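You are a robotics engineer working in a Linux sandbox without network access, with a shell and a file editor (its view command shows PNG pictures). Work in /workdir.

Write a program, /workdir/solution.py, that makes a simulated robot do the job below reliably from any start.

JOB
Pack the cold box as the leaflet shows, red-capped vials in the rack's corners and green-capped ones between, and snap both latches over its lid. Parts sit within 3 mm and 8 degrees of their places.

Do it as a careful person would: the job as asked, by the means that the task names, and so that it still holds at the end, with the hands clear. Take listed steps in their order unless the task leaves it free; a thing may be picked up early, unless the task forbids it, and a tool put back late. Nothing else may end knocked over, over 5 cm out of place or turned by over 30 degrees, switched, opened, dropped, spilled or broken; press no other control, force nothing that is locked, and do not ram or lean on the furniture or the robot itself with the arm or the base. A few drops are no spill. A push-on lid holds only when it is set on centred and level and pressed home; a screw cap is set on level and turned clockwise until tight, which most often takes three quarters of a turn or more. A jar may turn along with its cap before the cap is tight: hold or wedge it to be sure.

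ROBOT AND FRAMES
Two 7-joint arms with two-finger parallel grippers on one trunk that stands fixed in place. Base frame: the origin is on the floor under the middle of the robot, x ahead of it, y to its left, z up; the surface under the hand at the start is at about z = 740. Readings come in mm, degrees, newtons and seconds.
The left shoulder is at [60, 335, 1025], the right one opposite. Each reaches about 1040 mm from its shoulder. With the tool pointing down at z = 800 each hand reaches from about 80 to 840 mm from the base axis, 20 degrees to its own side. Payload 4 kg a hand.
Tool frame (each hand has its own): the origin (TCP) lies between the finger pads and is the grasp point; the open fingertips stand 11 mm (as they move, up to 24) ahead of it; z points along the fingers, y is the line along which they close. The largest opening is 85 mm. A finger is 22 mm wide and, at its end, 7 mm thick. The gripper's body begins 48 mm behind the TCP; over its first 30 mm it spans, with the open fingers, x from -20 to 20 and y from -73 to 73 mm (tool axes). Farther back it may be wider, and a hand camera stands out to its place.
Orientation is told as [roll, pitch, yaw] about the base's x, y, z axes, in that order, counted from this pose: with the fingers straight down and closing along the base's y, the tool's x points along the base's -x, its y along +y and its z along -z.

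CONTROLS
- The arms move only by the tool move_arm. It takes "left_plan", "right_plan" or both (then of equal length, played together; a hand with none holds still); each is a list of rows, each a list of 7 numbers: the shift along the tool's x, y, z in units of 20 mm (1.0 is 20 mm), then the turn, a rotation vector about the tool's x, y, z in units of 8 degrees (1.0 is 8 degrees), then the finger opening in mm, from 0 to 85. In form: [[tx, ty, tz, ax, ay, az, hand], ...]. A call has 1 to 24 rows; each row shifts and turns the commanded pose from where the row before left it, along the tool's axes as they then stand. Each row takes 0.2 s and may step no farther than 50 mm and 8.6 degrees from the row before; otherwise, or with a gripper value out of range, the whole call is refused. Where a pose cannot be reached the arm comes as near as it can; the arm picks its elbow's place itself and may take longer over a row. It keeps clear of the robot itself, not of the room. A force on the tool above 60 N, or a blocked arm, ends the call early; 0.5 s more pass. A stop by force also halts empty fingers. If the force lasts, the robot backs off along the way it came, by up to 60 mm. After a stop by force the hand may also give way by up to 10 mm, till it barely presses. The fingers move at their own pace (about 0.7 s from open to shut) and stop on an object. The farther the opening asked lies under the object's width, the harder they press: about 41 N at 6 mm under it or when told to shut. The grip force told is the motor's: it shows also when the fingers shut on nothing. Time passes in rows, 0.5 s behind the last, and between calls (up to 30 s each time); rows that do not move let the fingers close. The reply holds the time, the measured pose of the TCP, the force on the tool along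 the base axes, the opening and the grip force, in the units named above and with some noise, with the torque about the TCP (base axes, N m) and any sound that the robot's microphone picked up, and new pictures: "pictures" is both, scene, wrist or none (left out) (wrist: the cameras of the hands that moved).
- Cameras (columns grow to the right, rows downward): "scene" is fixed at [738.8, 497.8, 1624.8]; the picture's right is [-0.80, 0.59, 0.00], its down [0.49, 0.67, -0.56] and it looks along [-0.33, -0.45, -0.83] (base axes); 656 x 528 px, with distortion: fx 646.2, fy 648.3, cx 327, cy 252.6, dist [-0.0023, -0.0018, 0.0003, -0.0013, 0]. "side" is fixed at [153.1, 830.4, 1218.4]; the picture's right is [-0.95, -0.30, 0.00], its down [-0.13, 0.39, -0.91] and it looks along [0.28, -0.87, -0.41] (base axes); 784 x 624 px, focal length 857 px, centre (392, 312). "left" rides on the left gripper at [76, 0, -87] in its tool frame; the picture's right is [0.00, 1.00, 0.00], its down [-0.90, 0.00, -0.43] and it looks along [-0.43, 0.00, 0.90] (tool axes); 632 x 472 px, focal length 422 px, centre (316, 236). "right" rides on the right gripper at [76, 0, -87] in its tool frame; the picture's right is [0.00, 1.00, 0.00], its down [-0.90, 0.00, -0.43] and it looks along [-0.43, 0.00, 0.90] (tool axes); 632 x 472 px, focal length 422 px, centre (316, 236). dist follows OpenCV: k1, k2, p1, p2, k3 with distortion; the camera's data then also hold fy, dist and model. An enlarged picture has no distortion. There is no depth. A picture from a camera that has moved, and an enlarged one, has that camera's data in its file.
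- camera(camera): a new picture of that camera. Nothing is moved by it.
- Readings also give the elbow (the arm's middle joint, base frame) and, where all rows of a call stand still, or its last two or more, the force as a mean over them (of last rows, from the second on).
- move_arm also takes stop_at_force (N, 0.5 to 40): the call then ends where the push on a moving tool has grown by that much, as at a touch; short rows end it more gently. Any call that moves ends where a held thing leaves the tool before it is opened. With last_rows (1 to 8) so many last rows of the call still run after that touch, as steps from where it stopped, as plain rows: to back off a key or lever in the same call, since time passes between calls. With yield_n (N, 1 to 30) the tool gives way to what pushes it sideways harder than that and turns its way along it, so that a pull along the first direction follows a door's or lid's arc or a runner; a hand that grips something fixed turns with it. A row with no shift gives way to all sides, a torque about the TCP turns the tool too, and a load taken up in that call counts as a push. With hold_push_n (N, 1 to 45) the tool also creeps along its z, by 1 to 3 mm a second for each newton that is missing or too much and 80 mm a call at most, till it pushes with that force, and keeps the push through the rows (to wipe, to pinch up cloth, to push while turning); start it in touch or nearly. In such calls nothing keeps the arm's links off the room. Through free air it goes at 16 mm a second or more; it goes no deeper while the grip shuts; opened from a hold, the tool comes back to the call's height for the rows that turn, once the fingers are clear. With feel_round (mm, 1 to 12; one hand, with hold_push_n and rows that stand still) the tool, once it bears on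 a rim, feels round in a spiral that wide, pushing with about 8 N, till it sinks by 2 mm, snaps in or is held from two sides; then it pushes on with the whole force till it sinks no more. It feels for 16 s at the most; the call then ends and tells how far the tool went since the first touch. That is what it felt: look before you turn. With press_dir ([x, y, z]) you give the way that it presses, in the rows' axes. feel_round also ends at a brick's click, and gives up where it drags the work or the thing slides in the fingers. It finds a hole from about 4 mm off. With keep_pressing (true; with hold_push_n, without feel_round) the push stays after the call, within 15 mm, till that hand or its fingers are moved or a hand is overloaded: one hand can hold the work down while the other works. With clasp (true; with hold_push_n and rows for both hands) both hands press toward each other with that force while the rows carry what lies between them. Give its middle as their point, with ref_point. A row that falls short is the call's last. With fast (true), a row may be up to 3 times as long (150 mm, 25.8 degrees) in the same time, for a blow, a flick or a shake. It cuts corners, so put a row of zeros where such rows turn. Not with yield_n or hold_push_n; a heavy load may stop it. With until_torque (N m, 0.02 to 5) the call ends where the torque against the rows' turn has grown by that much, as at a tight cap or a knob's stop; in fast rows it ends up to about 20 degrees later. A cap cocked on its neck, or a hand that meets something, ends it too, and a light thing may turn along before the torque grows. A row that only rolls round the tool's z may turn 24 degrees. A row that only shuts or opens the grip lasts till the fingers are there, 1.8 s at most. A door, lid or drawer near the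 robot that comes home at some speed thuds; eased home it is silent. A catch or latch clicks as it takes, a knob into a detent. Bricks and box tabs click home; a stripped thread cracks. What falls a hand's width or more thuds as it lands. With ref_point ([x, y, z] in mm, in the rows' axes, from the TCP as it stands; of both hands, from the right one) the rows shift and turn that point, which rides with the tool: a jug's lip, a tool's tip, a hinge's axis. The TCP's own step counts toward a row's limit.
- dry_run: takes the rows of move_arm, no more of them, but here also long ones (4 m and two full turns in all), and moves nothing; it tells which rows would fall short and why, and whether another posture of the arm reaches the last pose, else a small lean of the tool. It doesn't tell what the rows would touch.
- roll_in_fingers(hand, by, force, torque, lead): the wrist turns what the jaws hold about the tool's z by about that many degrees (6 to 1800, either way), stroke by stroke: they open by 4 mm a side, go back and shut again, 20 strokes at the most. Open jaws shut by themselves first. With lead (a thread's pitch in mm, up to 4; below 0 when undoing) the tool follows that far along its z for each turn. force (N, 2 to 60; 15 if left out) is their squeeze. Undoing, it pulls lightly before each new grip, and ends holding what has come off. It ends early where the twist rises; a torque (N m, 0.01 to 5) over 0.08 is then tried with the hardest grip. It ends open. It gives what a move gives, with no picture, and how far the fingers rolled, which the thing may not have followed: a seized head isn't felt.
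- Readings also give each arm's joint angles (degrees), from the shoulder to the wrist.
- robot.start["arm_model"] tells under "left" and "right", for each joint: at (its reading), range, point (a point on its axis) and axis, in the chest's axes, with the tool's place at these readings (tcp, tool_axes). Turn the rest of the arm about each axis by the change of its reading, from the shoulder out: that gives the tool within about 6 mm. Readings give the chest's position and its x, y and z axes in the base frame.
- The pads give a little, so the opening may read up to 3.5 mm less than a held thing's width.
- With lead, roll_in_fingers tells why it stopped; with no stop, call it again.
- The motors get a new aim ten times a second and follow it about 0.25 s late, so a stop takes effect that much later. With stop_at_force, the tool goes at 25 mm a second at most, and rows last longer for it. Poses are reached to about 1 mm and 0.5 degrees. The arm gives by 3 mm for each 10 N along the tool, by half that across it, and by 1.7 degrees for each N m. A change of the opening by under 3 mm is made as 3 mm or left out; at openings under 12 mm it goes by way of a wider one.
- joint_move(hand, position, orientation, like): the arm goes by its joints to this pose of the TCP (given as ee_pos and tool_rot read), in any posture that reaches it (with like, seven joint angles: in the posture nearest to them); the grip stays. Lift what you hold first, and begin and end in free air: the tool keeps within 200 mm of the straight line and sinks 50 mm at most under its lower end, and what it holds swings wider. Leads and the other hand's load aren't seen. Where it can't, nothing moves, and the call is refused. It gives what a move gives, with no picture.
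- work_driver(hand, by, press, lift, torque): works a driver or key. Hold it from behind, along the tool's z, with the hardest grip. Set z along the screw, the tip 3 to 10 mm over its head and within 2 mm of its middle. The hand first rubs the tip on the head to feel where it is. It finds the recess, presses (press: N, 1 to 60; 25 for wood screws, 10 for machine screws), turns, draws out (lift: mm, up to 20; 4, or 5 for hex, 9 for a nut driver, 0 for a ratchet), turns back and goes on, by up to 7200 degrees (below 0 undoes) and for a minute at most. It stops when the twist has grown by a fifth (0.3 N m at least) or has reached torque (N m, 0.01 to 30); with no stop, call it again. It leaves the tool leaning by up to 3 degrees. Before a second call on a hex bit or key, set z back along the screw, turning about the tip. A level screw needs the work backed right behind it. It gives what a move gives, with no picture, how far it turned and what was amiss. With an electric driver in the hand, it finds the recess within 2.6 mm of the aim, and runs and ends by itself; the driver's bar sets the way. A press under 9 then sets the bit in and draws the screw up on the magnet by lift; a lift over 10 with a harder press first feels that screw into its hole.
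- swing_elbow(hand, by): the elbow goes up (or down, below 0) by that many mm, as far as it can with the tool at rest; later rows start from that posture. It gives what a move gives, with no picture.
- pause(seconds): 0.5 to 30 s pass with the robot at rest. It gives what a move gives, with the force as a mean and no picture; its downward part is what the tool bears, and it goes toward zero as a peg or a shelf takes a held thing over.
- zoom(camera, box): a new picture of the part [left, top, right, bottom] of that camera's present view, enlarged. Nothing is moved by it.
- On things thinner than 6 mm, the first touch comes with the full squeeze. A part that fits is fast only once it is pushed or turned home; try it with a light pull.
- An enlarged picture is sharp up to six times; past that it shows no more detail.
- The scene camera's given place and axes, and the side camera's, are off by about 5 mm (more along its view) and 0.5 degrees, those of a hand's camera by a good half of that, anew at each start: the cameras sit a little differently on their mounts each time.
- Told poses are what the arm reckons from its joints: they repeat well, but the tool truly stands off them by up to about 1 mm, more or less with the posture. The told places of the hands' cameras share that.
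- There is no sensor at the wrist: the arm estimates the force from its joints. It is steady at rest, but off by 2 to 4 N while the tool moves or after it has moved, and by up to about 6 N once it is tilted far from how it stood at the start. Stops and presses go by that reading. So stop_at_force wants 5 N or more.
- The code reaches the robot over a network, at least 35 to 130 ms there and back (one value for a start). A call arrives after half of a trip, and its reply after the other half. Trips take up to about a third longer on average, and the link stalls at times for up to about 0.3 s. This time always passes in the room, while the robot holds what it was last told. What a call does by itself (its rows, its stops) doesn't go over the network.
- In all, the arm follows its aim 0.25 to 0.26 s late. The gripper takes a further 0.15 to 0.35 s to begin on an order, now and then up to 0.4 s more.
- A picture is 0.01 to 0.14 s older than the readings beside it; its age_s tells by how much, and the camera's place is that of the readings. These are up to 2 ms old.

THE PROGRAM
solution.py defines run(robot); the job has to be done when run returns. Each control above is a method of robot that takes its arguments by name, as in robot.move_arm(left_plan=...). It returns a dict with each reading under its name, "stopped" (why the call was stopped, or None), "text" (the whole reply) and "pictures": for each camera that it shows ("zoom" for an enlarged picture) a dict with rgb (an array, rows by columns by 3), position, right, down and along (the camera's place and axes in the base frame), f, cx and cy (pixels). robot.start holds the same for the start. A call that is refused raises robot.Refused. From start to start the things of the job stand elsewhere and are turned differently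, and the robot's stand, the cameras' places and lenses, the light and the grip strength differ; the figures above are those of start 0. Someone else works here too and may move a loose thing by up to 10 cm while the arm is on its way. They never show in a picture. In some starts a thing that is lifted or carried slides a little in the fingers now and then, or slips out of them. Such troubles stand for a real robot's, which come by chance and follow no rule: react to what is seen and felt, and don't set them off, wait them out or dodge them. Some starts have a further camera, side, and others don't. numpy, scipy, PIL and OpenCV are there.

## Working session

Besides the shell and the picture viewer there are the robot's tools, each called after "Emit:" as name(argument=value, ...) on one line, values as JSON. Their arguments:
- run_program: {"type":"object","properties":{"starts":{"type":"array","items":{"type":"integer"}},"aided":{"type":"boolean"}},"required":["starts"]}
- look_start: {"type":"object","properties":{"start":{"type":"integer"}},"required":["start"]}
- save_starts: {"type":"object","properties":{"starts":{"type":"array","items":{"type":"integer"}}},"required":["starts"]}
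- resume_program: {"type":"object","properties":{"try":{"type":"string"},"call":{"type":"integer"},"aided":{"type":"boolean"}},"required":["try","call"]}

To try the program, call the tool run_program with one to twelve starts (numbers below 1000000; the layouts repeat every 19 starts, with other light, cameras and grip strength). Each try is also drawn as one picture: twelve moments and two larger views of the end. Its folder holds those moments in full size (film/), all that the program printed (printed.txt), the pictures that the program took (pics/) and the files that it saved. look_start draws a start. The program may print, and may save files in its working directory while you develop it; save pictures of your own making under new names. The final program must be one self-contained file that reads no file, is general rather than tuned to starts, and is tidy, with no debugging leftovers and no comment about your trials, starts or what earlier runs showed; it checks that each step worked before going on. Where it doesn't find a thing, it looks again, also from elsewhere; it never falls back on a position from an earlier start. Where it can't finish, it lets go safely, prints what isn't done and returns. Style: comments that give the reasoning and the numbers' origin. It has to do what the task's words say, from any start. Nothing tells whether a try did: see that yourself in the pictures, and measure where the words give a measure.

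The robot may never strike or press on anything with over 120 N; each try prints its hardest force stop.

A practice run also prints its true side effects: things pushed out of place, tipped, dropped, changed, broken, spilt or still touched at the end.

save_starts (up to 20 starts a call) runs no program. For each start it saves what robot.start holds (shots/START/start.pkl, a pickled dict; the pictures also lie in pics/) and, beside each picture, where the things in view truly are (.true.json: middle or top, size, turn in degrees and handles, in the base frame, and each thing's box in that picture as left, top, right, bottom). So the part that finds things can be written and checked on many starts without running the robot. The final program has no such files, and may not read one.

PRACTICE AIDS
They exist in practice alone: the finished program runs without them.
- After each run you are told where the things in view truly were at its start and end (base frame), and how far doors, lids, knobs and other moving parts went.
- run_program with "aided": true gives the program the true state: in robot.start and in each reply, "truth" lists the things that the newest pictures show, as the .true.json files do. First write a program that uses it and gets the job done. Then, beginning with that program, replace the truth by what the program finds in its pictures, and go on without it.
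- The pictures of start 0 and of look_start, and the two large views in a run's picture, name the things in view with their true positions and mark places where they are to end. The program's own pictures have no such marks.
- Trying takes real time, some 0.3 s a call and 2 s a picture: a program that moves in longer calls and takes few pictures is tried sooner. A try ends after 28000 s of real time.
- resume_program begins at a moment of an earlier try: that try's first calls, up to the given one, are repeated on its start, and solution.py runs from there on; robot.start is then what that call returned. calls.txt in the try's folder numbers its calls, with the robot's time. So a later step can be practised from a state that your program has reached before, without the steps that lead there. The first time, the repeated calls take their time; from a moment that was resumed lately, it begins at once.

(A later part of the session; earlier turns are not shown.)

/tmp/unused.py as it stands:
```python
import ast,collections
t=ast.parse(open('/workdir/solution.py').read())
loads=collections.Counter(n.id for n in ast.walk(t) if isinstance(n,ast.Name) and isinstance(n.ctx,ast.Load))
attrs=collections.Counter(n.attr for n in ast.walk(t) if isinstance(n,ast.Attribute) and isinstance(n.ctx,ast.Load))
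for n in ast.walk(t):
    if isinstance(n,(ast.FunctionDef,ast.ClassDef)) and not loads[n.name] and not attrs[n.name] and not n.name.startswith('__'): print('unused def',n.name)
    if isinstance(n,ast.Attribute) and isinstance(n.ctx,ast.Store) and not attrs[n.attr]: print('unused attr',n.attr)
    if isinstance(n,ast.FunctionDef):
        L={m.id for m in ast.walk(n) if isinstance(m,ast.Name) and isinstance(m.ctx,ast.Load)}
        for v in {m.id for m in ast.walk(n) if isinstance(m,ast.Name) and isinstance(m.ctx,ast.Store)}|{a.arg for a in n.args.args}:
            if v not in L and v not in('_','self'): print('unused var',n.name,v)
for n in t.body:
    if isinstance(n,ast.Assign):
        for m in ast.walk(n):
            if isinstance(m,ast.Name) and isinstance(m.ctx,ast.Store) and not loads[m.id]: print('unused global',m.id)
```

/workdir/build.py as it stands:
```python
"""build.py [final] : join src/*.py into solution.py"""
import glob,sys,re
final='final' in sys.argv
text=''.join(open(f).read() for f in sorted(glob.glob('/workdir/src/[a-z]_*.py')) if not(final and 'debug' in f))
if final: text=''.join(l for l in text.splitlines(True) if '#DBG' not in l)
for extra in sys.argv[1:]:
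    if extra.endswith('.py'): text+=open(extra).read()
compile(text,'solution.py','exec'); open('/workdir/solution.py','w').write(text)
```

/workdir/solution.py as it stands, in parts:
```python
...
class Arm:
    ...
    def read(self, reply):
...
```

View /tmp/p.png

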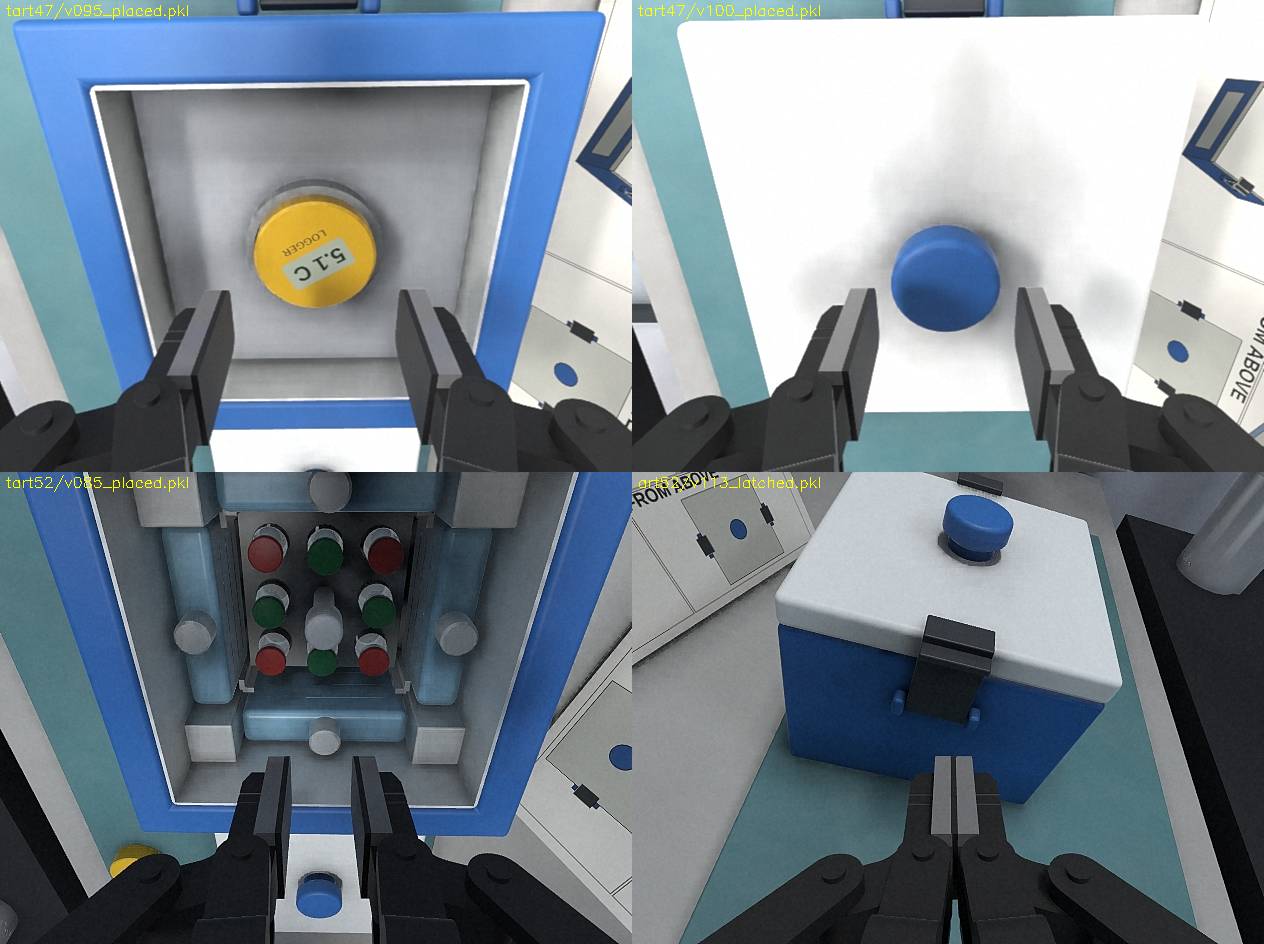

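```bash
cd /workdir; python3 build.py final; grep -n -i -E "DBG|debug|open\(|pickle|truth|imwrite" solution.py; wc -l solution.py; python3 -c "import ast;ast.parse(open('solution.py').read())"; python3 /tmp/unused.py; sed -n 1,400p solution.py
```

```text
1719 solution.py
unused def run
"""Pack the cold box in the leaflet's order, then snap both latches over its lid.

Order: four coolant packs along the walls, the rack, red-capped vials in its corners,
green-capped ones between, the inner cover, the logger in the cover's ring, the lid.

The gaps are 0.5 to 1.3 mm a side, less than the hand cameras' mounting error. So each
arm first calibrates its camera on the box's rim, and then works from its own pictures:
a part's known outline is fitted to the edges seen, on the table, in the fingers and in
the box. Lengths are in mm and angles in degrees; poses are 4 x 4 matrices. The parts'
sizes were measured from calibrated pictures, the gripper's from its data and its profile.
"""
import math
from collections import namedtuple

import cv2
import numpy as np
from scipy.ndimage import map_coordinates
from scipy.optimize import least_squares
from scipy.spatial.transform import Rotation


class Trouble(Exception):
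    """A step did not work; the text says why."""


# ---------------------------------------------------------------- poses

X, Y, Z = np.eye(3)
FINGERS_DOWN = np.diag([-1.0, 1.0, -1.0, 1.0])
inv = np.linalg.inv
norm = np.linalg.norm
RANDOM = np.random.default_rng(0)


def shift(x=0.0, y=0.0, z=0.0):
    pose = np.eye(4)
    pose[:3, 3] = x, y, z
    return pose


def turn(axis, angle=1.0):
    pose = np.eye(4)
    pose[:3, :3] = Rotation.from_rotvec(np.multiply(axis, angle), degrees=True).as_matrix()
    return pose


def twist(six):
    """The pose for a shift (first three numbers) and a rotation vector (last three); or many."""
    six = np.asarray(six, float)
    pose = np.zeros(six.shape[:-1] + (4, 4))
    pose[..., :3, :3] = Rotation.from_rotvec(np.radians(six[..., 3:])).as_matrix()
    pose[..., :3, 3], pose[..., 3, 3] = six[..., :3], 1
    return pose


def untwist(pose):
    return np.r_[pose[:3, 3], Rotation.from_matrix(pose[:3, :3]).as_rotvec(degrees=True)]


def apply(pose, points):
    """The points, given in the pose's frame, in the outer one; with many poses, a row for each."""
    origin = pose[:3, 3] if pose.ndim == 2 else pose[:, None, :3, 3]
    return np.asarray(points, float) @ pose[..., :3, :3].swapaxes(-1, -2) + origin


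def unit(vectors):
    return vectors / np.maximum(norm(vectors, axis=-1, keepdims=True), 1e-9)


def wrap(angle, period=360.0):
    return (angle + period / 2) % period - period / 2


def yaw_of(pose):
    """Heading by the y axis, which stays level when a hand leans."""
    return np.degrees(np.arctan2(-pose[..., 0, 1], pose[..., 1, 1]))


def tilt_of(pose):
    return np.degrees(np.arccos(np.clip(pose[..., 2, 2], -1, 1)))


def raised(pose, height):
    """The pose, moved straight up to that height if it is lower."""
    return shift(z=max(0.0, height - pose[2, 3])) @ pose


def righting(up):
    """The shortest turn that makes a direction point up."""
    axis = np.cross(up, Z)
    return turn(unit(axis) if axis.any() else X, math.degrees(math.acos(up[2])))


def apart(a, b):
    """The level distance between two poses."""
    return norm(a[:2, 3] - b[:2, 3])


def hand(yaw, lean=0.0):
    """Fingers down; with a positive lean the wrist tips away from the camera's side."""
    return turn(Z, yaw) @ turn(Y, lean) @ FINGERS_DOWN


def evolve(score, rows, spread, most=400, fewest=12, rounds=14, effort=4000):
    """Random search: the best rows each climb on their own, in steps that shrink to a tenth
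    of `spread`, and the laggards drop out. Gives the rows left and their scores, best first."""
    def scores(rows, scale):
        # In batches, to keep the memory small.
        return np.concatenate([score(rows[first:first + 500], scale) for first in range(0, len(rows), 500)])

    marks = scores(rows, 1.0)
    for scale, count in zip(np.geomspace(1, 0.1, rounds), np.geomspace(most, fewest, rounds).astype(int)):
        rows = rows[np.argsort(-marks)[:count]]
        steps = RANDOM.normal(size=(len(rows), min(50, effort // count), len(spread))) * spread * scale
        steps *= RANDOM.random(steps.shape) < 0.6
        steps[:, 0] = 0
        tries = rows[:, None] + steps
        marks = scores(tries.reshape(-1, len(spread)), scale).reshape(len(rows), -1)
        rows, marks = tries[np.arange(len(rows)), marks.argmax(1)], marks.max(1)
    return rows[np.argsort(-marks)], -np.sort(-marks)


# A cuboid in the frame `pose`, its edges along z rounded by `radius`.
Block = namedtuple("Block", "pose low high radius")


def block(pose, x, y, z, radius=0.0):
    return Block(pose, *np.array([sorted(x), sorted(y), sorted(z)], float).T, radius)


def first_hit(eye, points, blocks):
    """Where the rays from the eye through the points first meet a block: 1 is at the point."""
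    first = np.full(points.shape[:-1], np.inf)
    for pose, low, high, _ in blocks:
        start = apply(inv(pose), eye)
        way = (points - eye) @ pose[:3, :3] + 1e-9
        a, b = (low - start) / way, (high - start) / way
        enter, leave = np.minimum(a, b).max(-1), np.maximum(a, b).min(-1)
        first = np.where((enter < leave) & (leave > 0), np.minimum(first, enter), first)
    return first


def hidden(eye, points, blocks):
    return first_hit(eye, points, blocks) < 1


def gap(points, blocks):
    """How far each point stays from the nearest block; inside one, below zero."""
    least = np.full(points.shape[:-1], np.inf)
    for pose, low, high, radius in blocks:
        local = apply(shift(*-(low + high) / 2) @ inv(pose), points)
        x, y, z = (abs(local[..., k]) - half for k, half in enumerate((high - low) / 2 - (radius, radius, 0)))
        level = np.hypot(np.maximum(x, 0), np.maximum(y, 0)) + np.minimum(np.maximum(x, y), 0) - radius
        least = np.minimum(least, np.maximum(level, z))
    return least


# ---------------------------------------------------------------- the gripper's shape

def fingertip(opening):
    """How far the tips stand ahead of the TCP: 11 mm when open, on links of 57.5 mm."""
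    return math.sqrt(57.5 ** 2 - (opening / 2 - 5.7) ** 2) - 33


def finger_blocks(tool, opening, margin=0.0):
    """Pad, its backing and the knuckle of both fingers."""
    half, tip = opening / 2, fingertip(opening)
    return [block(tool, (-wide - margin, wide + margin),
                  (side * (half - margin), side * (half + thick + margin)),
                  (tip - upper, tip - lower + margin))
            for side in (-1, 1)
            for wide, thick, lower, upper in ((11, 7.5, 0, 38), (8, 14, 6, 38), (14.5, 32, 38, 60))]


def gripper_points(opening):
    """Points along the edges of everything that rides on the wrist, in the tool frame."""
    half, tip = opening / 2, fingertip(opening)
    # Each ridge is a chain of corners, mirrored in y, with so many points from one to the next.
    pad = [(11, half, tip - 38), (11, half, tip), (11, half + 7.5, tip), (11, half + 7.5, tip - 38)]
    finger = [(8, half + 14, tip - 7), (8, half + 14, tip - 36), (9, half + 33, tip - 43),
              (9, 55 + opening / 5, -48), (9, 62 + opening / 8, -70), (9, 62 + opening / 8, -88)]
    knuckle = [(14, half + 28, tip - 43), (14, half, tip - 38), (19, 0, -48), (19, 30, -48)]
    ridges = [(np.multiply(ridge, (side, 1, 1)), 4) for ridge in (pad, finger, knuckle) for side in (-1, 1)]
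    ridges += [([(11, y, tip), (-11, y, tip)], 4) for y in (half, half + 7.5)]
    ridges += [([(95, 18, -78), (-58, 18, -78)], 8),                        # camera and counterweight
               ([(20, 48, -125), (95, 48, -125), (95, 0, -200)], 3)]        # the wrist's sensor head
    ridges += [([(47 * math.cos(a), 47 * math.sin(a), z) for z in (-90, -360)], 6) for a in np.radians([20, 90, 160])]
    points = np.vstack([np.vstack([*np.linspace(ridge[:-1], ridge[1:], count, endpoint=False), ridge[-1]])
                        for ridge, count in ridges])
    return np.vstack([points, points * (1, -1, 1)])

# ---------------------------------------------------------------- the parts

# Samples, `along` apart, of an edge between two faces. A rounded edge has them on the rounding's
# axis. With `crease` it is seen whenever the first face is, otherwise only as a silhouette.
# `channel` names the picture that falls off outward across it ("any": any change of colour).
Edge = namedtuple("Edge", "points along face other radius crease channel")


def line(start, end, face, other, radius=0.0, crease=False, channel="any"):
    start, end = np.array(start, float), np.array(end, float)
    count = int(np.clip(norm(end - start) / 3, 8, 24))
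    points = np.linspace(start, end, count)
    return Edge(points, (end - start) / count, face, other, radius, crease, channel)


def circle(size, z, face=Z, radius=0.0, crease=False, channel="any", centre=(0, 0), count=36):
    angles = np.arange(count) * 2 * math.pi / count
    out = np.c_[np.cos(angles), np.sin(angles), np.zeros(count)]
    points = out * (size - radius) + (*centre, z) - face * radius
    return Edge(points, np.cross(Z, out) * angles[1] * size, face, out, radius, crease, channel)


def stripe(size, low, high, channel):
    """Both edges of a coloured band round an upright cylinder."""
    rings = circle(size, low, -Z), circle(size, high, Z)
    return [Edge(ring.points, ring.along, ring.other, ring.face, 0.0, True, channel) for ring in rings]


def rectangle(half_x, half_y, z, face=Z, radius=0.0, crease=False, channel="any"):
    inner = np.array([half_x - radius, half_y - radius, 0])
    middle = Z * z - face * radius
    return [line(middle + (out - 0.94 * np.cross(Z, out)) * inner,
                 middle + (out + 0.94 * np.cross(Z, out)) * inner, face, out, radius, crease, channel)
            for out in (X, Y, -X, -Y)]


def uprights(half_x, half_y, low, high, radius, channel="any"):
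    """The four upright edges of a block; with the radius at its full size, a cylinder's wall."""
    feet = [(sx * X * (half_x - radius) + sy * Y * (half_y - radius), sx * X, sy * Y)
            for sx in (-1, 1) for sy in (-1, 1)]
    return [line(foot + Z * low, foot + Z * high, a, b, radius, False, channel) for foot, a, b in feet]


def merged(edges):
    """The same edges, joined into one for each channel, with a row for each sample."""
    def column(group, k):
        return np.concatenate([np.broadcast_to(edge[k], (len(edge.points), 3 if k < 4 else 1)) for edge in group])

    groups = {edge.channel: [other for other in edges if other.channel == edge.channel] for edge in edges}
    return [Edge(*(column(group, k) for k in range(6)), channel) for channel, group in groups.items()]


def outline(edge, eye):
    """An edge as seen from the eye (or eyes): its points, the way outward, and which of them show."""
    ray = unit(edge.points - eye)
    first, second = (np.sum(face * ray, -1, keepdims=True) < 0 for face in (edge.face, edge.other))
    out = unit(np.cross(edge.along, ray))
    out = np.where(edge.crease, edge.other, out * np.sign(np.sum(out * (edge.face + edge.other), -1, keepdims=True)))
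    return edge.points + edge.radius * out, out, np.where(edge.crease, first, first != second)[..., 0]


class Kind:
    """A kind of part. Its frame has the origin in the middle of its underside, z up.

    solids:  upright prisms (half x, half y, corner radius, top) that together enclose it;
             the last one is what the fingers hold
    period:  the turn after which it looks the same (0: round)
    edges:   its outline; `stem_hides` if the last solid can stand in front of it
    pattern: (channel, height, on, off): seen from above at that height, the channel is high
             where on(x, y) holds and low where off(x, y) does
    tips:    how high above its underside the fingertips come when they hold it
    """

    def __init__(self, name, solids, period, edges, pattern, tips=0.0, stem_hides=False, count=1):
        self.name, self.solids, self.period, self.edges = name, solids, period, merged(edges)
        self.pattern, self.tips, self.stem_hides, self.count = pattern, tips, stem_hides, count
        self.height = max(solid[3] for solid in solids)
        self.width = 2 * solids[-1][0]
        self.size = max(math.hypot(hx - r, hy - r) + r for hx, hy, r, _ in solids)

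    def blocks(self, pose, margin=1.0):
        return [block(pose, (-hx - margin, hx + margin), (-hy - margin, hy + margin), (0, top + margin), r)
                for hx, hy, r, top in self.solids]

    def middle(self, pose):
        return apply(pose, (0, 0, self.height / 2))

    def body(self, count, inset=0.0):
        """A grid of points, `count` to a side, that fills the first solid; and one at the part's top."""
        half_x, half_y, radius, top = self.solids[0]
        grid = np.array([(x, y) for x in np.linspace(-1, 1, count) for y in np.linspace(-1, 1, count)])
        if radius:
            grid /= np.maximum(norm(grid, axis=1, keepdims=True), 1)
        return np.array([(*point, z) for point in grid * (half_x - inset, half_y - inset)
                         for z in (inset, top / 2, top - inset)] + [(0, 0, self.height - inset)])


def band(inner, outer):
    return lambda x, y: (np.hypot(x, y) >= inner) & (np.hypot(x, y) <= outer)


def frame(inner, outer, longer=0.0):
    def inside(x, y):
        reach = np.maximum(abs(x), abs(y) - longer)
        return (reach >= inner) & (reach <= outer)
    return inside


# The box, in its own frame (x away from the robot, latches at +y and -y).
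RIM = 115.0          # top of the blue shell
LINER = 113.2        # top of the white liner
FLOOR = 16.0
GUIDES = 57.0        # top of the ribs that part the packs' slots from the rack's place
POSTS = 87.0         # top of the corner posts, which carry the inner cover
SLOT = 53.5          # from the middle to a pack's slot, between rib (43) and wall (64)
# The rack, and the cover's ring.
RACK_TOP = 19.0
HOLE_FLOOR = 4.0
PITCH = 25.0
HOLES = [(i * PITCH, j * PITCH) for i in (-1, 0, 1) for j in (-1, 0, 1) if i or j]
PLATE = 4.0
RING_TOP = 12.5
PLUG = 5.0           # the lid's underside reaches this far into the box
# A latch, as (outward, up) from the middle of the box's underside. Open, it hangs 125 degrees
# from upright, and the thumb lip on its back is its lowest point, 46 degrees below the hinge.
HINGE = np.array([87.0, 88.5])
LIP = 48.5           # from the hinge to that lip


def hollow(box):
    """Blocks for the box's floor and, on each side, a wall, a corner post and a rib."""
    return [block(box, (-64, 64), (-64, 64), (0, FLOOR))] + [
        block(box @ turn(Z, yaw), *sizes) for yaw in range(0, 360, 90)
        for sizes in (((63.5, 83), (-83, 83), (0, RIM)), ((43.5, 64), (43.5, 64), (0, POSTS)),
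                      ((37, 43.5), (37, 43.5), (0, GUIDES)))]


def open_latches(box, underside):
    """Blocks for both latches as they hang open, from the height `underside` up."""
    return [block(box, (-half, half), (side * 83, side * reach), (underside, top))
            for half, reach, _, top in BOX.solids[:2] for side in (-1, 1)]


def from_holes(x, y):
    return np.min([np.hypot(x - a, y - b) for a, b in HOLES], axis=0)


def vial(colour):
    return Kind(colour + "-capped vial", [(8, 8, 8, 30), (7.5, 7.5, 7.5, 38)], 0,
                [circle(7.5, 38, Z, 0.7, channel=colour), circle(7.5, 35.1, -Z, channel=colour)],
                (colour + " mask", 37, band(0, 6), band(10.5, 14)), tips=30, count=4)


BOX = Kind("cold box", [(17, 140, 0, 80), (22, 110, 0, 94), (83, 83, 0, RIM)], 90,
           rectangle(65.55, 65.55, LINER, crease=True, channel="bright"),
           ("blue mask", LINER, frame(68, 80), frame(48, 62)))
PACK = Kind("coolant pack", [(9.5, 41, 0, 56.2), (7.4, 7.4, 7.4, 68)], 180,
            rectangle(9.5, 41, 56.2, Z, 4.2) + uprights(9.5, 41, 8, 51, 4.2) + rectangle(9.5, 41, 0, -Z, 4.2)
            + [circle(7.4, 68, Z, 1, count=24)],
            ("pale", 55, frame(0, 7, 31.5), frame(12, 17, 31.5)), tips=58.5, stem_hides=True, count=4)
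# Points inside a pack and clear of its cap, at which its colour has to show.
PACK_BODY = np.array([(0, y, z) for y in (-34, -26, -18, 18, 26, 34) for z in (15, 35, 54)], float)
RACK = Kind("vial rack", [(39.5, 39.5, 0, RACK_TOP), (7.8, 7.8, 7.8, 64)], 90,
            [circle(8.55, RACK_TOP, crease=True, channel="dark", centre=hole, count=24) for hole in HOLES]
            + rectangle(39.6, 39.6, RACK_TOP, crease=True, channel="bright"),
            ("white", RACK_TOP, lambda x, y: frame(9, 37)(x, y) & (from_holes(x, y) > 10.5),
             lambda x, y: from_holes(x, y) < 7), tips=51, stem_hides=True)
RED, GREEN = vial("red"), vial("green")
# The label's band tells a vial's tilt, but shows well only in an enlarged picture.
CLOSE_UP = {kind: merged(kind.edges + stripe(8.05, 4, 7, kind.edges[0].channel)) for kind in (RED, GREEN)}
COVER = Kind("inner cover", [(63, 63, 0, PLATE), (27, 27, 27, RING_TOP)], 90,
             [circle(23.6, RING_TOP, crease=True, channel="dark", count=48),
              circle(27, RING_TOP, crease=True, channel="bright", count=48)]
             + rectangle(62.9, 62.9, PLATE, crease=True),
             ("white", RING_TOP, band(24.2, 26.4), lambda x, y: band(20, 22.6)(x, y) | band(28, 30)(x, y)),
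             tips=5.5)
LOGGER = Kind("temperature logger", [(23, 23, 23, 16)], 0,
              [circle(23, 16, Z, 1.5, channel="yellow", count=72),
               circle(23, 0, -Z, 1.0, channel="yellow", count=72)],
              ("yellow mask", 12, band(16, 20), band(29, 34)), tips=10)
LID = Kind("lid", [(83, 83, 0, 23), (19, 19, 19, 45)], 90,
           [circle(19, 45, Z, 2, channel="blue", count=48)] + rectangle(83, 83, 23, Z, 3)
           + rectangle(83, 83, PLUG, -Z, 3),
           ("blue mask", 41, band(0, 15), band(27, 45)), tips=30)
PARTS = (PACK, RACK, RED, GREEN, COVER, LOGGER, LID)


def surroundings(box):
    """What the hands keep out of: the leaflet's stand, which leans back behind the box, and the
    wall on the right, with 75 mm to spare."""
    steps = (130, 30), (165, 80), (200, 130), (235, 250)
    stand = [block(box, (front, 530), (-260, 260), (0, top)) for front, top in steps]
    return stand + [block(box, (-600, 600), (-900, -470), (0, 900))]

# ---------------------------------------------------------------- seeing

def white_balance(rgb):
    """Gains that make the neutral things (table, liner, fingers) grey and the bright ones 0.8."""
    pixels = rgb[::3, ::3].reshape(-1, 3).astype(np.float32)
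    gains = np.ones(3, np.float32)
    # The colour cast is not known at first, so what counts as neutral is narrowed in steps.
    for limit in (0.3, 0.18, 0.1):
        top = (pixels * gains).max(1)
        neutral = (top - (pixels * gains).min(1) < limit * top) & (pixels.max(1) < 250) & (top > 25)
        if neutral.sum() > 50:
            gains = 1 / np.median(pixels[neutral] / pixels[neutral].mean(1, keepdims=True), axis=0)
    return gains * 0.8 / np.percentile(pixels.mean(1), 92)
```

```bash
cd /workdir; sed -n 400,820p solution.py
```

```text
class View:
    """A picture with its camera's pose (x right, y down, z along) and what stands in its way."""

    # Hue range and least saturation of each colour after white balance. The mat's hue is 190.
    HUES = {"red": (-14, 14, 0.3), "green": (115, 168, 0.28), "yellow": (32, 58, 0.4),
            "blue": (207, 235, 0.42), "pale": (195, 212, 0.12)}

    def __init__(self, picture, pose, gains, tool=None, blocks=()):
        self.picture, self.pose, self.tool, self.blocks = picture, pose, tool, list(blocks)
        self.focal = np.array([picture["f"], picture.get("fy", picture["f"])])
        self.centre = np.array([picture["cx"], picture["cy"]]) - 0.5
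        self.rgb = picture["rgb"].astype(np.float32) * np.float32(gains)
        self.channels = {}
        # The outlines are good to about half a plain pixel, so enlarged pictures count in coarser ones.
        self.coarse = max(1.0, picture["f"] / 860)

    @property
    def eye(self):
        return self.pose[:3, 3]

    def project(self, points):
        local = (points - self.eye) @ self.pose[:3, :3]
        return local[..., :2] / np.maximum(local[..., 2:], 1.0) * self.focal + self.centre

    def sees(self, points, blocks=(), border=2):
        pixels = self.project(points)
        inside = (pixels > border) & (pixels < np.array(self.rgb.shape[1::-1]) - 1 - border)
        return inside.all(-1) & ~hidden(self.eye, points, self.blocks + list(blocks))

    def channel(self, name):
        if name not in self.channels:
            self.channels[name] = np.asarray(self.make_channel(name), np.float32)
        return self.channels[name]

    def make_channel(self, name):
        """A picture in which the named colour stands out."""
        red, green, blue = self.rgb.transpose(2, 0, 1)
        if name == "hsv":
            return cv2.cvtColor(cv2.GaussianBlur(self.rgb, (0, 0), 0.7), cv2.COLOR_RGB2HSV)
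        if name.endswith(" mask"):
            low, high, least = self.HUES[name.split()[0]]
            hue, saturation, value = self.channel("hsv").transpose(2, 0, 1)
            return ((hue - low) % 360 <= high - low) & (saturation > least) & (value > 0.15)
        if name == "icy":
            # The packs' light blue, which glare turns into cyan or white.
            return np.maximum(self.channel("pale mask"), self.picture["rgb"][..., 2] >= 248)
        if name == "pale":
            # A pack's top is the brightest such thing there is; other bright things count less.
            return blue * (0.6 + 0.4 * self.channel("icy"))
        if name == "grey":
            return self.channel("hsv")[..., 1] < 0.15
        if name == "mat":
            # The mat's teal where it is plain: an edge near by means that something stands there.
            hue, saturation, value = cv2.split(cv2.cvtColor(cv2.GaussianBlur(self.rgb, (0, 0), 1.5), cv2.COLOR_RGB2HSV))
            plain = cv2.morphologyEx(value, cv2.MORPH_GRADIENT, np.ones((5, 5))) < 0.12 * value
            return (abs(hue - 186) < 12) & (saturation > 0.18) & plain
        if name == "log":
            return np.log(cv2.GaussianBlur(self.rgb, (0, 0), 0.7) + 0.05)
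        if name == "white":
            return np.log(np.maximum(self.rgb.min(2), 0.1))
        light = 0.3 * red + 0.59 * green + 0.11 * blue
        return {"bright": light, "dark": -light, "red": red - np.maximum(green, blue),
                "green": green - np.maximum(red, blue), "yellow": (red + green) / 2 - blue, "blue": blue - red}[name]

    def find_edges(self, points, along, out, channel, reach):
        """Search `reach` pixels to each side of the points for the edge. Gives the edge's
        pixels, the direction across it, and whether there was one."""
        pixels = self.project(points)
        tangent = unit(self.project(points + 0.1 * along) - pixels)
        across = tangent[:, ::-1] * (-1, 1)
        across *= np.sign(np.sum(across * (self.project(points + 0.1 * out) - pixels), 1))[:, None]
        steps = np.arange(-reach - 1.25, reach + 1.3, 0.25)
        grid = (pixels[:, None, None] + steps[:, None, None] * across[:, None, None]
                + np.array([-1, 0, 1])[:, None] * tangent[:, None, None])

        def fall(image):
            profile = map_coordinates(image, [grid[..., 1], grid[..., 0]], order=1, mode="nearest").mean(2)
            return profile[:, :-6] - profile[:, 6:]

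        if channel == "any":
            strength = np.sqrt(np.mean([fall(self.rgb[..., k]) ** 2 for k in range(3)], axis=0))
        else:
            strength = fall(self.channel(channel))
        # Take the strongest edge, favouring near ones; climb to its peak, and refine that by a parabola.
        steps, rows = steps[3:-3], np.arange(len(points))
        best = np.clip((strength * np.exp(-0.5 * (steps / (1.2 * reach)) ** 2)).argmax(1), 2, len(steps) - 3)
        for _ in range(2):
            best = np.clip(best + np.sign(strength[rows, best + 1] - strength[rows, best - 1]).astype(int)
                           * (np.maximum(strength[rows, best + 1], strength[rows, best - 1]) > strength[rows, best]),
                           2, len(steps) - 3)
        before, peak, after = (strength[rows, best + k] for k in (-2, 0, 2))
        offset = steps[best] + 0.25 * (before - after) / np.minimum(before - 2 * peak + after, -1e-6)
        # Steps under 0.025 of white are grain.
        found = (peak > 0.025) & (peak >= before) & (peak >= after)
        return pixels + offset[:, None] * across, across, found


Sighting = namedtuple("Sighting", "view points pixels across found")


def sight(view, kind, pose, reach, blocks=(), edges=None):
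    """Where the picture has the edges that the part would show at this pose; points in its frame."""
    eye = apply(inv(pose), view.eye)
    stem = kind.blocks(pose)[-1:] if kind.stem_hides else []
    parts = []
    for edge in edges or kind.edges:
        points, out, shown = outline(edge, eye)
        world, on_stem = apply(pose, points), points[:, 2] > kind.solids[0][3] + 0.5
        shown &= view.sees(world, blocks) & (on_stem | ~hidden(view.eye, world, stem))
        along, out = unit(edge.along[shown]) @ pose[:3, :3].T, out[shown] @ pose[:3, :3].T
        parts.append((points[shown], *view.find_edges(world[shown], along, out, edge.channel, reach * view.coarse)))
    return Sighting(view, *(np.concatenate(column) for column in zip(*parts)))


def misses(sightings, pose):
    """In pixels, how far each edge that was found lies from the part's outline."""
    return np.concatenate([np.sum((s.view.project(apply(pose, s.points)) - s.pixels) * s.across, 1)[s.found]
                           / s.view.coarse for s in sightings])


# shown: how many samples of the outline are in view; seen: how many of them have an edge within a
# pixel; quality: their share; doubt: how loosely they fix the level position, in mm for a pixel of noise.
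Fit = namedtuple("Fit", "pose quality seen shown doubt")


def fit(kind, pose, views, leeway, reaches=(6, 3, 2), pivot=None, blocks=(), edges=None):
    """Move the part's outline onto the edges in the views. `leeway` tells how far the given
    pose may be off: three shifts and three turns, in the frame `pivot` (else the part's)."""
    pivot = pose if pivot is None else pivot
    relative, leeway, change = inv(pivot) @ pose, np.array(leeway, float), np.zeros(6)

    def posed(six):
        return pivot @ twist(six) @ relative

    # Gauss-Newton in units of the leeway; an edge counts less the farther it lies off the outline.
    for reach in reaches:
        sightings = [sight(view, kind, posed(change), reach, blocks, edges) for view in views]
        for _ in range(4):
            miss = misses(sightings, posed(change))
            slopes = np.array([misses(sightings, posed(change + 0.01 * d)) - miss for d in np.eye(6)]).T
            slopes *= leeway / 0.01
            weights = 1 / (1 + (miss / (reach / 4)) ** 2)
            spread = inv(slopes.T @ (slopes * weights[:, None]) + np.eye(6))
            change -= leeway * (spread @ (slopes.T @ (miss * weights) + change / np.maximum(leeway, 1e-9)))
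    seen, shown = np.sum(abs(misses(sightings, posed(change))) < 1.0), sum(len(s.found) for s in sightings)
    result = Fit(posed(change), seen / max(1, shown), seen, shown, norm((leeway * np.sqrt(np.diag(spread)))[:2]))
    return result


def level_leeway(kind, far, height=0.0):
    """For a part that stands upright: it may be `far` mm off, and turned to match."""
    return far, far, height, 0, 0, (far * 57 / kind.size if kind.period else 0)


def candidates(view, kind, ground, centre, span, blocks=(), most=6):
    """Poses at which the part's pattern shows, best first, on the level `ground` near `centre`."""
    channel, height, on, off = kind.pattern
    cell = 2.5 if kind is BOX else 1.25
    steps = np.arange(-span, span, cell)
    xs, ys = np.meshgrid(centre[0] + steps, centre[1] + steps)
    grid = np.stack([xs, ys, np.full_like(xs, ground + height)], -1)
    pixels = view.project(grid).astype(np.float32)
    valid = cv2.resize(view.sees(grid[::4, ::4], blocks).astype(np.float32), xs.shape)
    flat = cv2.remap(view.channel(channel), pixels[..., 0], pixels[..., 1], cv2.INTER_LINEAR) * valid
    if channel.endswith("mask") and flat.sum() * cell ** 2 < 40:
        return []
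    half = int(min(kind.size + 12, 46 if kind in (COVER, LID) else 115) / cell)
    kx, ky = np.meshgrid(*[np.arange(-half, half + 1) * cell] * 2)

    def mean(region, yaw):
        c, s = math.cos(math.radians(yaw)), math.sin(math.radians(yaw))
        kernel = region(c * kx + s * ky, c * ky - s * kx).astype(np.float32)
        total, share = (cv2.filter2D(image, -1, kernel / kernel.sum(), borderType=cv2.BORDER_CONSTANT)
                        for image in (flat, valid))
        return np.where(share > 0.55, total / np.maximum(share, 0.55), np.nan)

    # The patterns of cover and lid are round; their turn is found from their sides afterwards.
    yaws = [0] if kind in (COVER, LID) or not kind.period else np.arange(-kind.period / 2, kind.period / 2, 7.5)
    scores = np.nan_to_num([mean(on, yaw) - mean(off, yaw) for yaw in yaws])
    score, found = scores.max(0), []
    while len(found) < most and score.max() > (0.4 if channel.endswith("mask") else 0.06):
        row, column = np.unravel_index(score.argmax(), score.shape)
        pose = shift(xs[row, column], ys[row, column], ground) @ turn(Z, yaws[scores[:, row, column].argmax()])
        found.append(square_up(view, kind, pose, blocks) if kind in (COVER, LID) else pose)
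        score[np.hypot(xs - pose[0, 3], ys - pose[1, 3]) < max(18, 0.4 * kind.size)] = 0
    return found


def square_up(view, kind, pose, blocks):
    """Turn a square part about its middle to where its sides meet the most edges."""
    half, _, _, top = kind.solids[0]
    sides = np.vstack([edge.points for edge in rectangle(half, half, top - 1)])
    poses = [pose @ turn(Z, yaw) for yaw in np.arange(-45, 45, 1.0)]
    points = np.array([apply(p, sides) for p in poses])
    pixels = view.project(points)
    smooth = cv2.GaussianBlur(view.rgb, (0, 0), 2)
    slope = np.sqrt(sum(cv2.Sobel(smooth, -1, *d) ** 2 for d in ((1, 0), (0, 1))).sum(2))
    values = map_coordinates(np.sqrt(slope), [pixels[..., 1], pixels[..., 0]], order=1)
    return poses[int((values * view.sees(points, blocks)).sum(1).argmax())]


def share_of(view, mask, points, blocks=()):
    """The share of the points in view that show a colour."""
    pixels = view.project(points)[view.sees(points, blocks)]
    return map_coordinates(view.channel(mask), pixels.T[::-1], order=1).sum() / max(1, len(pixels))


def display_shows(views, pose):
    """Above 0 if the logger's top face has the grey display in its middle, below 0 if it is plain yellow."""
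    middle = apply(pose, [(x, y, LOGGER.height) for x in (-3, 0, 3) for y in (-3, 0, 3)])
    return sum(0.5 - share_of(view, "yellow mask", middle) for view in views
               if unit(view.eye - middle[4]) @ pose[:3, 2] > 0.2 and view.sees(middle).all())


def detect(view, kind, ground, centre, span=260, blocks=(), doubt=2.0):
    """The parts of a kind that stand in view: patterns that their outline confirms, best first."""
    whole = sum(np.sum(edge.crease[:, 0] | (edge.face[:, 2] > 0)) for edge in kind.edges)
    found = []
    # A quarter of a part's outline may do, as others stand before it. Of the box, most has to show.
    for pose in candidates(view, kind, ground, centre, span, blocks, 2 * kind.count + 2):
        result = fit(kind, pose, [view], level_leeway(kind, 8, 6 if kind is BOX else 1.5), (7, 4, 2), blocks=blocks)
        if (result.quality > 0.6 and result.seen > (0.6 if kind is BOX else 0.25) * whole and result.doubt < doubt
                and (kind is not PACK or share_of(view, "icy", apply(result.pose, PACK_BODY), blocks) > 0.3)
                and (kind is not LOGGER or display_shows([view], result.pose) >= 0)):
            found.append(result)
    # No two parts can stand nearer than a vial's width.
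    distinct = []
    for result in sorted(found, key=lambda f: -f.quality):
        if all(apart(result.pose, other.pose) > 14 for other in distinct):
            distinct.append(result)
    return distinct[:kind.count]


# ---------------------------------------------------------------- parts that have fallen

# In any pose, a part is known by its whole outline and by a colour that shows round one point of
# its axis, at `height`. `rests` are its directions that can point up when it lies on the mat,
# each with a merit: 8 upright, 4 one easy turn from that, 0 otherwise.
Tumble = namedtuple("Tumble", "colour height edges rests")
SIDES = [(Z, 8), (Y, 4), (-Y, 4), (X, 0), (-X, 0)]
ROUND = [(Z, 8)] + [(turn(Z, yaw)[:3, 0], 0) for yaw in range(0, 360, 30)]
TUMBLES = {
    PACK: Tumble("icy", 28, merged(PACK.edges + uprights(7.4, 7.4, 58, 67, 7.4)), SIDES),
    RACK: Tumble("grey", RACK_TOP, merged(RACK.edges + rectangle(39.5, 39.5, 0, -Z) + uprights(39.5, 39.5, 1, 18, 1)
                                          + [circle(7.8, 64, Z, 1)]), SIDES),
    COVER: Tumble("grey", PLATE, merged(COVER.edges + rectangle(63, 63, 0, -Z)), [(Z, 8)]),
    LOGGER: Tumble("yellow mask", 8, merged(LOGGER.edges + uprights(23, 23, 2, 14, 23, "yellow")), ROUND),
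    LID: Tumble("blue mask", 38, LID.edges, [(Z, 8)]),
    **{kind: Tumble(kind.pattern[0], 36.5, merged(CLOSE_UP[kind] + uprights(8, 8, 2, 21, 8) + [circle(8, 0, -Z, 1)]),
                    ROUND + [(-Z, -8)]) for kind in (RED, GREEN)}}


def sample(image, pixels):
    pixels = np.float32(pixels)
    return cv2.remap(image, pixels[..., 0], pixels[..., 1], cv2.INTER_LINEAR, borderMode=cv2.BORDER_REPLICATE)


def visibility(view, blocks):
    """A quick test of which points a view shows, by a depth map with a cell for 3 x 3 pixels."""
    pixels = np.dstack(np.meshgrid(*(np.arange(0, size, 3) for size in view.rgb.shape[1::-1])))
    rays = np.dstack([(pixels - view.centre) / view.focal, np.ones(pixels.shape[:2])])
    depth = np.float32(first_hit(view.eye, apply(view.pose, rays), view.blocks + blocks).clip(0, 1000))
    depth[[0, -1]] = depth[:, [0, -1]] = 0
    return lambda points: (points - view.eye) @ view.pose[:3, 2] < sample(depth, view.project(points) / 3) + 4


def outline_score(kind, poses, view, visible, step):
    """For many poses: the length of outline that has contrast across it, less that which has none."""
    eyes, total = apply(inv(poses), [view.eye]), 0
    for edge in TUMBLES[kind].edges:
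        points, out, shown = outline(edge, eyes)
        inner, outer = (apply(poses, points + sign * step * out) for sign in (-1, 1))
        shown &= visible(inner)
        inner, outer = view.project(inner), view.project(outer)
        if edge.channel == "any":
            contrast = norm(sample(view.channel("log"), inner) - sample(view.channel("log"), outer), axis=-1) / 0.35
        else:
            contrast = (sample(view.channel(edge.channel), inner) - sample(view.channel(edge.channel), outer)) / 0.08
        contrast = contrast.clip(-0.5, 1)
        if kind is PACK:
            # Its body looks the same either way up, so the white cap counts double.
            contrast *= np.where(edge.points[:, 2] < 57, sample(view.channel("icy"), inner),
                                 2 - 2 * sample(view.channel("pale mask"), inner))
        total += np.sum(shown * norm(np.cross(edge.along, unit(points - eyes)), axis=-1) * (contrast - 0.4), 1)
    return total


def guess_poses(kind, views, centre, ground, blocks):
    """The likeliest poses for a part within 120 mm of the centre, whichever way it lies. They start
    where most views show its colour and no known thing stands, and climb by their outlines."""
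    colour, height, _, rests = TUMBLES[kind]
    visibles = [visibility(view, blocks) for view in views]
    coloured = [cv2.dilate(view.channel(colour), None) for view in views]
    points = []
    for _ in range(10):
        cloud = RANDOM.uniform((*centre[:2] - 120, ground - 5), (*centre[:2] + 120, ground + 150), (100, 1000, 3))
        votes = sum(visible(cloud) * (3 * sample(image, view.project(cloud)) - 2)
                    for view, visible, image in zip(views, visibles, coloured))
        points.append(cloud[votes > 1.5][:6000])
    points = np.vstack(points)
    points = points[gap(points, blocks) > 2]
    if not len(points):
        return []
    count, body = 12000, kind.body(3, 2)
    blocks = [near for near in blocks if gap(points[:500], [near]).min() < 2 * kind.size + 40]
    # A row starts upright or in another rest, leaning not at all, a little or much.
    choices = RANDOM.integers(len(rests), size=count) * (RANDOM.random(count) < 0.6)
    lying = np.array([righting(up) for up, _ in rests])[choices]
    leans = RANDOM.normal(size=(count, 3)) * RANDOM.choice([0, 10, 35], (count, 1))
    turns = (Rotation.from_rotvec(np.outer(RANDOM.uniform(-180, 180, count), Z), degrees=True)
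             * Rotation.from_rotvec(leans, degrees=True) * Rotation.from_matrix(lying[:, :3, :3]))
    rows = np.c_[RANDOM.choice(points, count), turns.as_rotvec(degrees=True)]
    # Most things come to rest on the mat, so half of the rows start there.
    rows[::2, 2] += ground + 2 - apply(twist(rows[::2]) @ shift(z=-height), body)[..., 2].min(1)

    def score(rows, scale):
        poses = twist(rows) @ shift(z=-height)
        step, inside = max(0.8, scale * min(kind.size / 4, 7)), apply(poses, body)
        sunk = np.maximum(-gap(inside, blocks), ground - 8 - inside[..., 2]).clip(0).sum(1)
        # Upside down, the flat parts show nothing to know them by.
        flipped = (kind in (RACK, COVER, LOGGER, LID)) & (tilt_of(poses) > 105)
        return sum(outline_score(kind, poses, *pair, step) for pair in zip(views, visibles)) - 3 * sunk - 1000 * flipped

    rows, _ = evolve(score, rows, np.r_[np.array([1, 1, 1.5]) * min(8, kind.size / 3), 15, 15, 15])
    return list(twist(rows[:4]) @ shift(z=-height))


def find_fallen(kind, views, centre, ground, blocks, likely):
    """The pose of a part that isn't among the blocks, or None. The likely poses are tried first."""
    def fits(poses, reaches):
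        found = [fit(kind, pose, views, (2, 2, 2, 4, 4, 4 if kind.period else 0), reaches, blocks=blocks,
                     edges=TUMBLES[kind].edges) for pose in poses]
        return [each for each in found if each.seen > 50 and gap(kind.middle(each.pose), blocks) > -3]

    if len(views) < 2:
        return None
    found = fits(likely, (6, 3, 2))
    if not any(each.quality > 0.8 for each in found):
        found += fits(guess_poses(kind, views, centre, ground, blocks), (3, 2))
    # Grey is everywhere, so a grey part has only its outline to prove it.
    found = [each for each in found if each.quality > (0.8 if TUMBLES[kind].colour == "grey" else 0.5)]
    if not found:
        return None
    pose = max(found, key=lambda each: each.quality * each.seen).pose
    if kind is LOGGER:
        return max(pose, pose @ shift(z=kind.height) @ turn(X, 180), key=lambda way: display_shows(views, way))
    return pose


# Two opposite faces of a part, `width` apart along the y axis of `frame`. The pads' middle may stray
# `span` along that frame's x and z; on a cylinder, the frame may spin about its z.
Pinch = namedtuple("Pinch", "frame width span spins")
# tool: where the hand goes, with the fingers at `opening`; held: the part's pose in the tool frame
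# once they have shut to `width`; up: the part's direction that is to point up when it is set down.
Grasp = namedtuple("Grasp", "mark tool opening width held up")


def pinches(kind):
    """The pairs of faces by which the fingers, which open to 85 mm, can hold the part."""
    found, below = [], 0
    for half_x, half_y, radius, top in kind.solids:
        middle, high = shift(z=(top + below) / 2), (top - below) / 2
        if radius:
            found.append(Pinch(middle, 2 * radius, (0, max(0, high - 3)), True))
        else:
            found += [Pinch(middle @ turn(Z, yaw + flip), 2 * across, np.maximum(0, (along - 7, high - 7)), False)
                      for yaw, across, along in ((0, half_y, half_x), (90, half_x, half_y)) for flip in (0, 180)]
        span = np.maximum(0, np.array([half_x, half_y]) - 0.3 * radius - 7)
        found += [Pinch(shift(z=top / 2) @ turn(X, angle), top, span, False) for angle in (-90, 90)]
        below = top
    return [pinch for pinch in found if 10 < pinch.width < 83]


def grasps_on(pinch, kind, pose, blocks, ground, reaches):
    """Good ways to come straight down on a pinch. A row holds: the spin; the hand's pitch between the
    faces; the point on them (two numbers); how far the tips go past it; how far the pads' middle stays
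    off it; a turn and a shift of the open hand, which shutting takes out; the share of 30 mm more opening."""
    low = np.array([-1e3, -1e3, -pinch.span[0], -pinch.span[1], 2.5, -7, -25, -10, 0.1])
    high = np.array([1e3, 1e3, pinch.span[0], pinch.span[1], 9, 7, 25, 10, 1])
    widest, tip = min(85, pinch.width + 30), fingertip(pinch.width)
    shut = gripper_points(pinch.width)
    parting, fingers = gripper_points(widest) - shut, shut[:, 2] > -45
    ups, merits = (np.array(column) for column in zip(*TUMBLES[kind].rests))
    floors = (kind.body(7) @ ups.T).min(0)

    def tools(rows):
        spin, pitch, x, z, depth, offset, skew, aside, _ = rows.clip(low, high).T
        o = np.zeros(len(rows))
        local = (pinch.frame @ twist(np.c_[x, o, z, o, o, spin * pinch.spins]) @ twist(np.c_[o, o, o, o, pitch, o])
                 @ twist(np.c_[offset, o, depth - tip, o, o, o]))
        return local, pose @ local @ twist(np.c_[o, aside, o, o, o, skew])

    def judge(rows):
        """The room round the hand, the merit of each rest that the grasp allows, and the grasp's mark."""
        rows = rows.clip(low, high)
        local, world = tools(rows)
        opened, closed = apply(world, shut + parting * rows[:, 8, None, None]), apply(local, shut)
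        swept = np.hstack([opened, apply(world, shut[fingers])])
        # The open fingers have to pass the part on their way down; shut, they may press 1.5 mm into it.
        passing = [gap(opened[:, fingers] + Z * rise, kind.blocks(pose, 0)).min(1) for rise in (0, 6, 14, 28)]
        room = np.min([gap(swept, blocks).min(1), swept[..., 2].min(1) - ground,
                       4 * gap(closed, kind.blocks(np.eye(4), 0)).min(1) + 6, *passing], 0)
        # In a rest, the hand has to stay off the mat and lean no more than 50 degrees.
        able = ((closed @ ups.T).min(1) > floors + 2.5) & (local[:, :3, 2] @ ups.T < -0.64)
        merit, lean = np.where(able, merits, -20), 180 - tilt_of(world)
        lever = norm(apply(local, [(0, 0, tip - 5)])[:, 0] - Z * kind.solids[0][3] / 2, axis=1)
        # Room and merit decide; then come a small lean, a short lever, depth and a plain approach.
        return room, merit, (np.minimum(room, 4) + 5 * np.minimum(room - 1, 0) + merit.max(1) - 20 * ~reaches(world)
                             - np.maximum(lean - 45, 0) - lean / 50 - lever / 30 + np.minimum(rows[:, 4], 6) / 5
                             - abs(rows[:, 5:]) @ (0.1, 0.1, 0.25, 0.5))

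    rows = RANDOM.uniform(low, high, (5000, 9))
    rows = rows[tilt_of(tools(rows)[1]) > 130]
    if len(rows) < 10:
        return []
    rows = evolve(lambda rows, _: judge(rows)[2], rows, np.array([12, 12, 5, 5, 2, 3, 8, 3, 0.2]), 40, 6, 16, 480)[0]
    # The shapes are on the safe side, and a loose part gives way, so 2 mm too little room may do.
    return [Grasp(mark, world, pinch.width + (widest - pinch.width) * row[8], pinch.width,
                  inv(local), ups[merit.argmax()])
            for row, local, world, room, merit, mark in zip(rows.clip(low, high), *tools(rows), *judge(rows))
```

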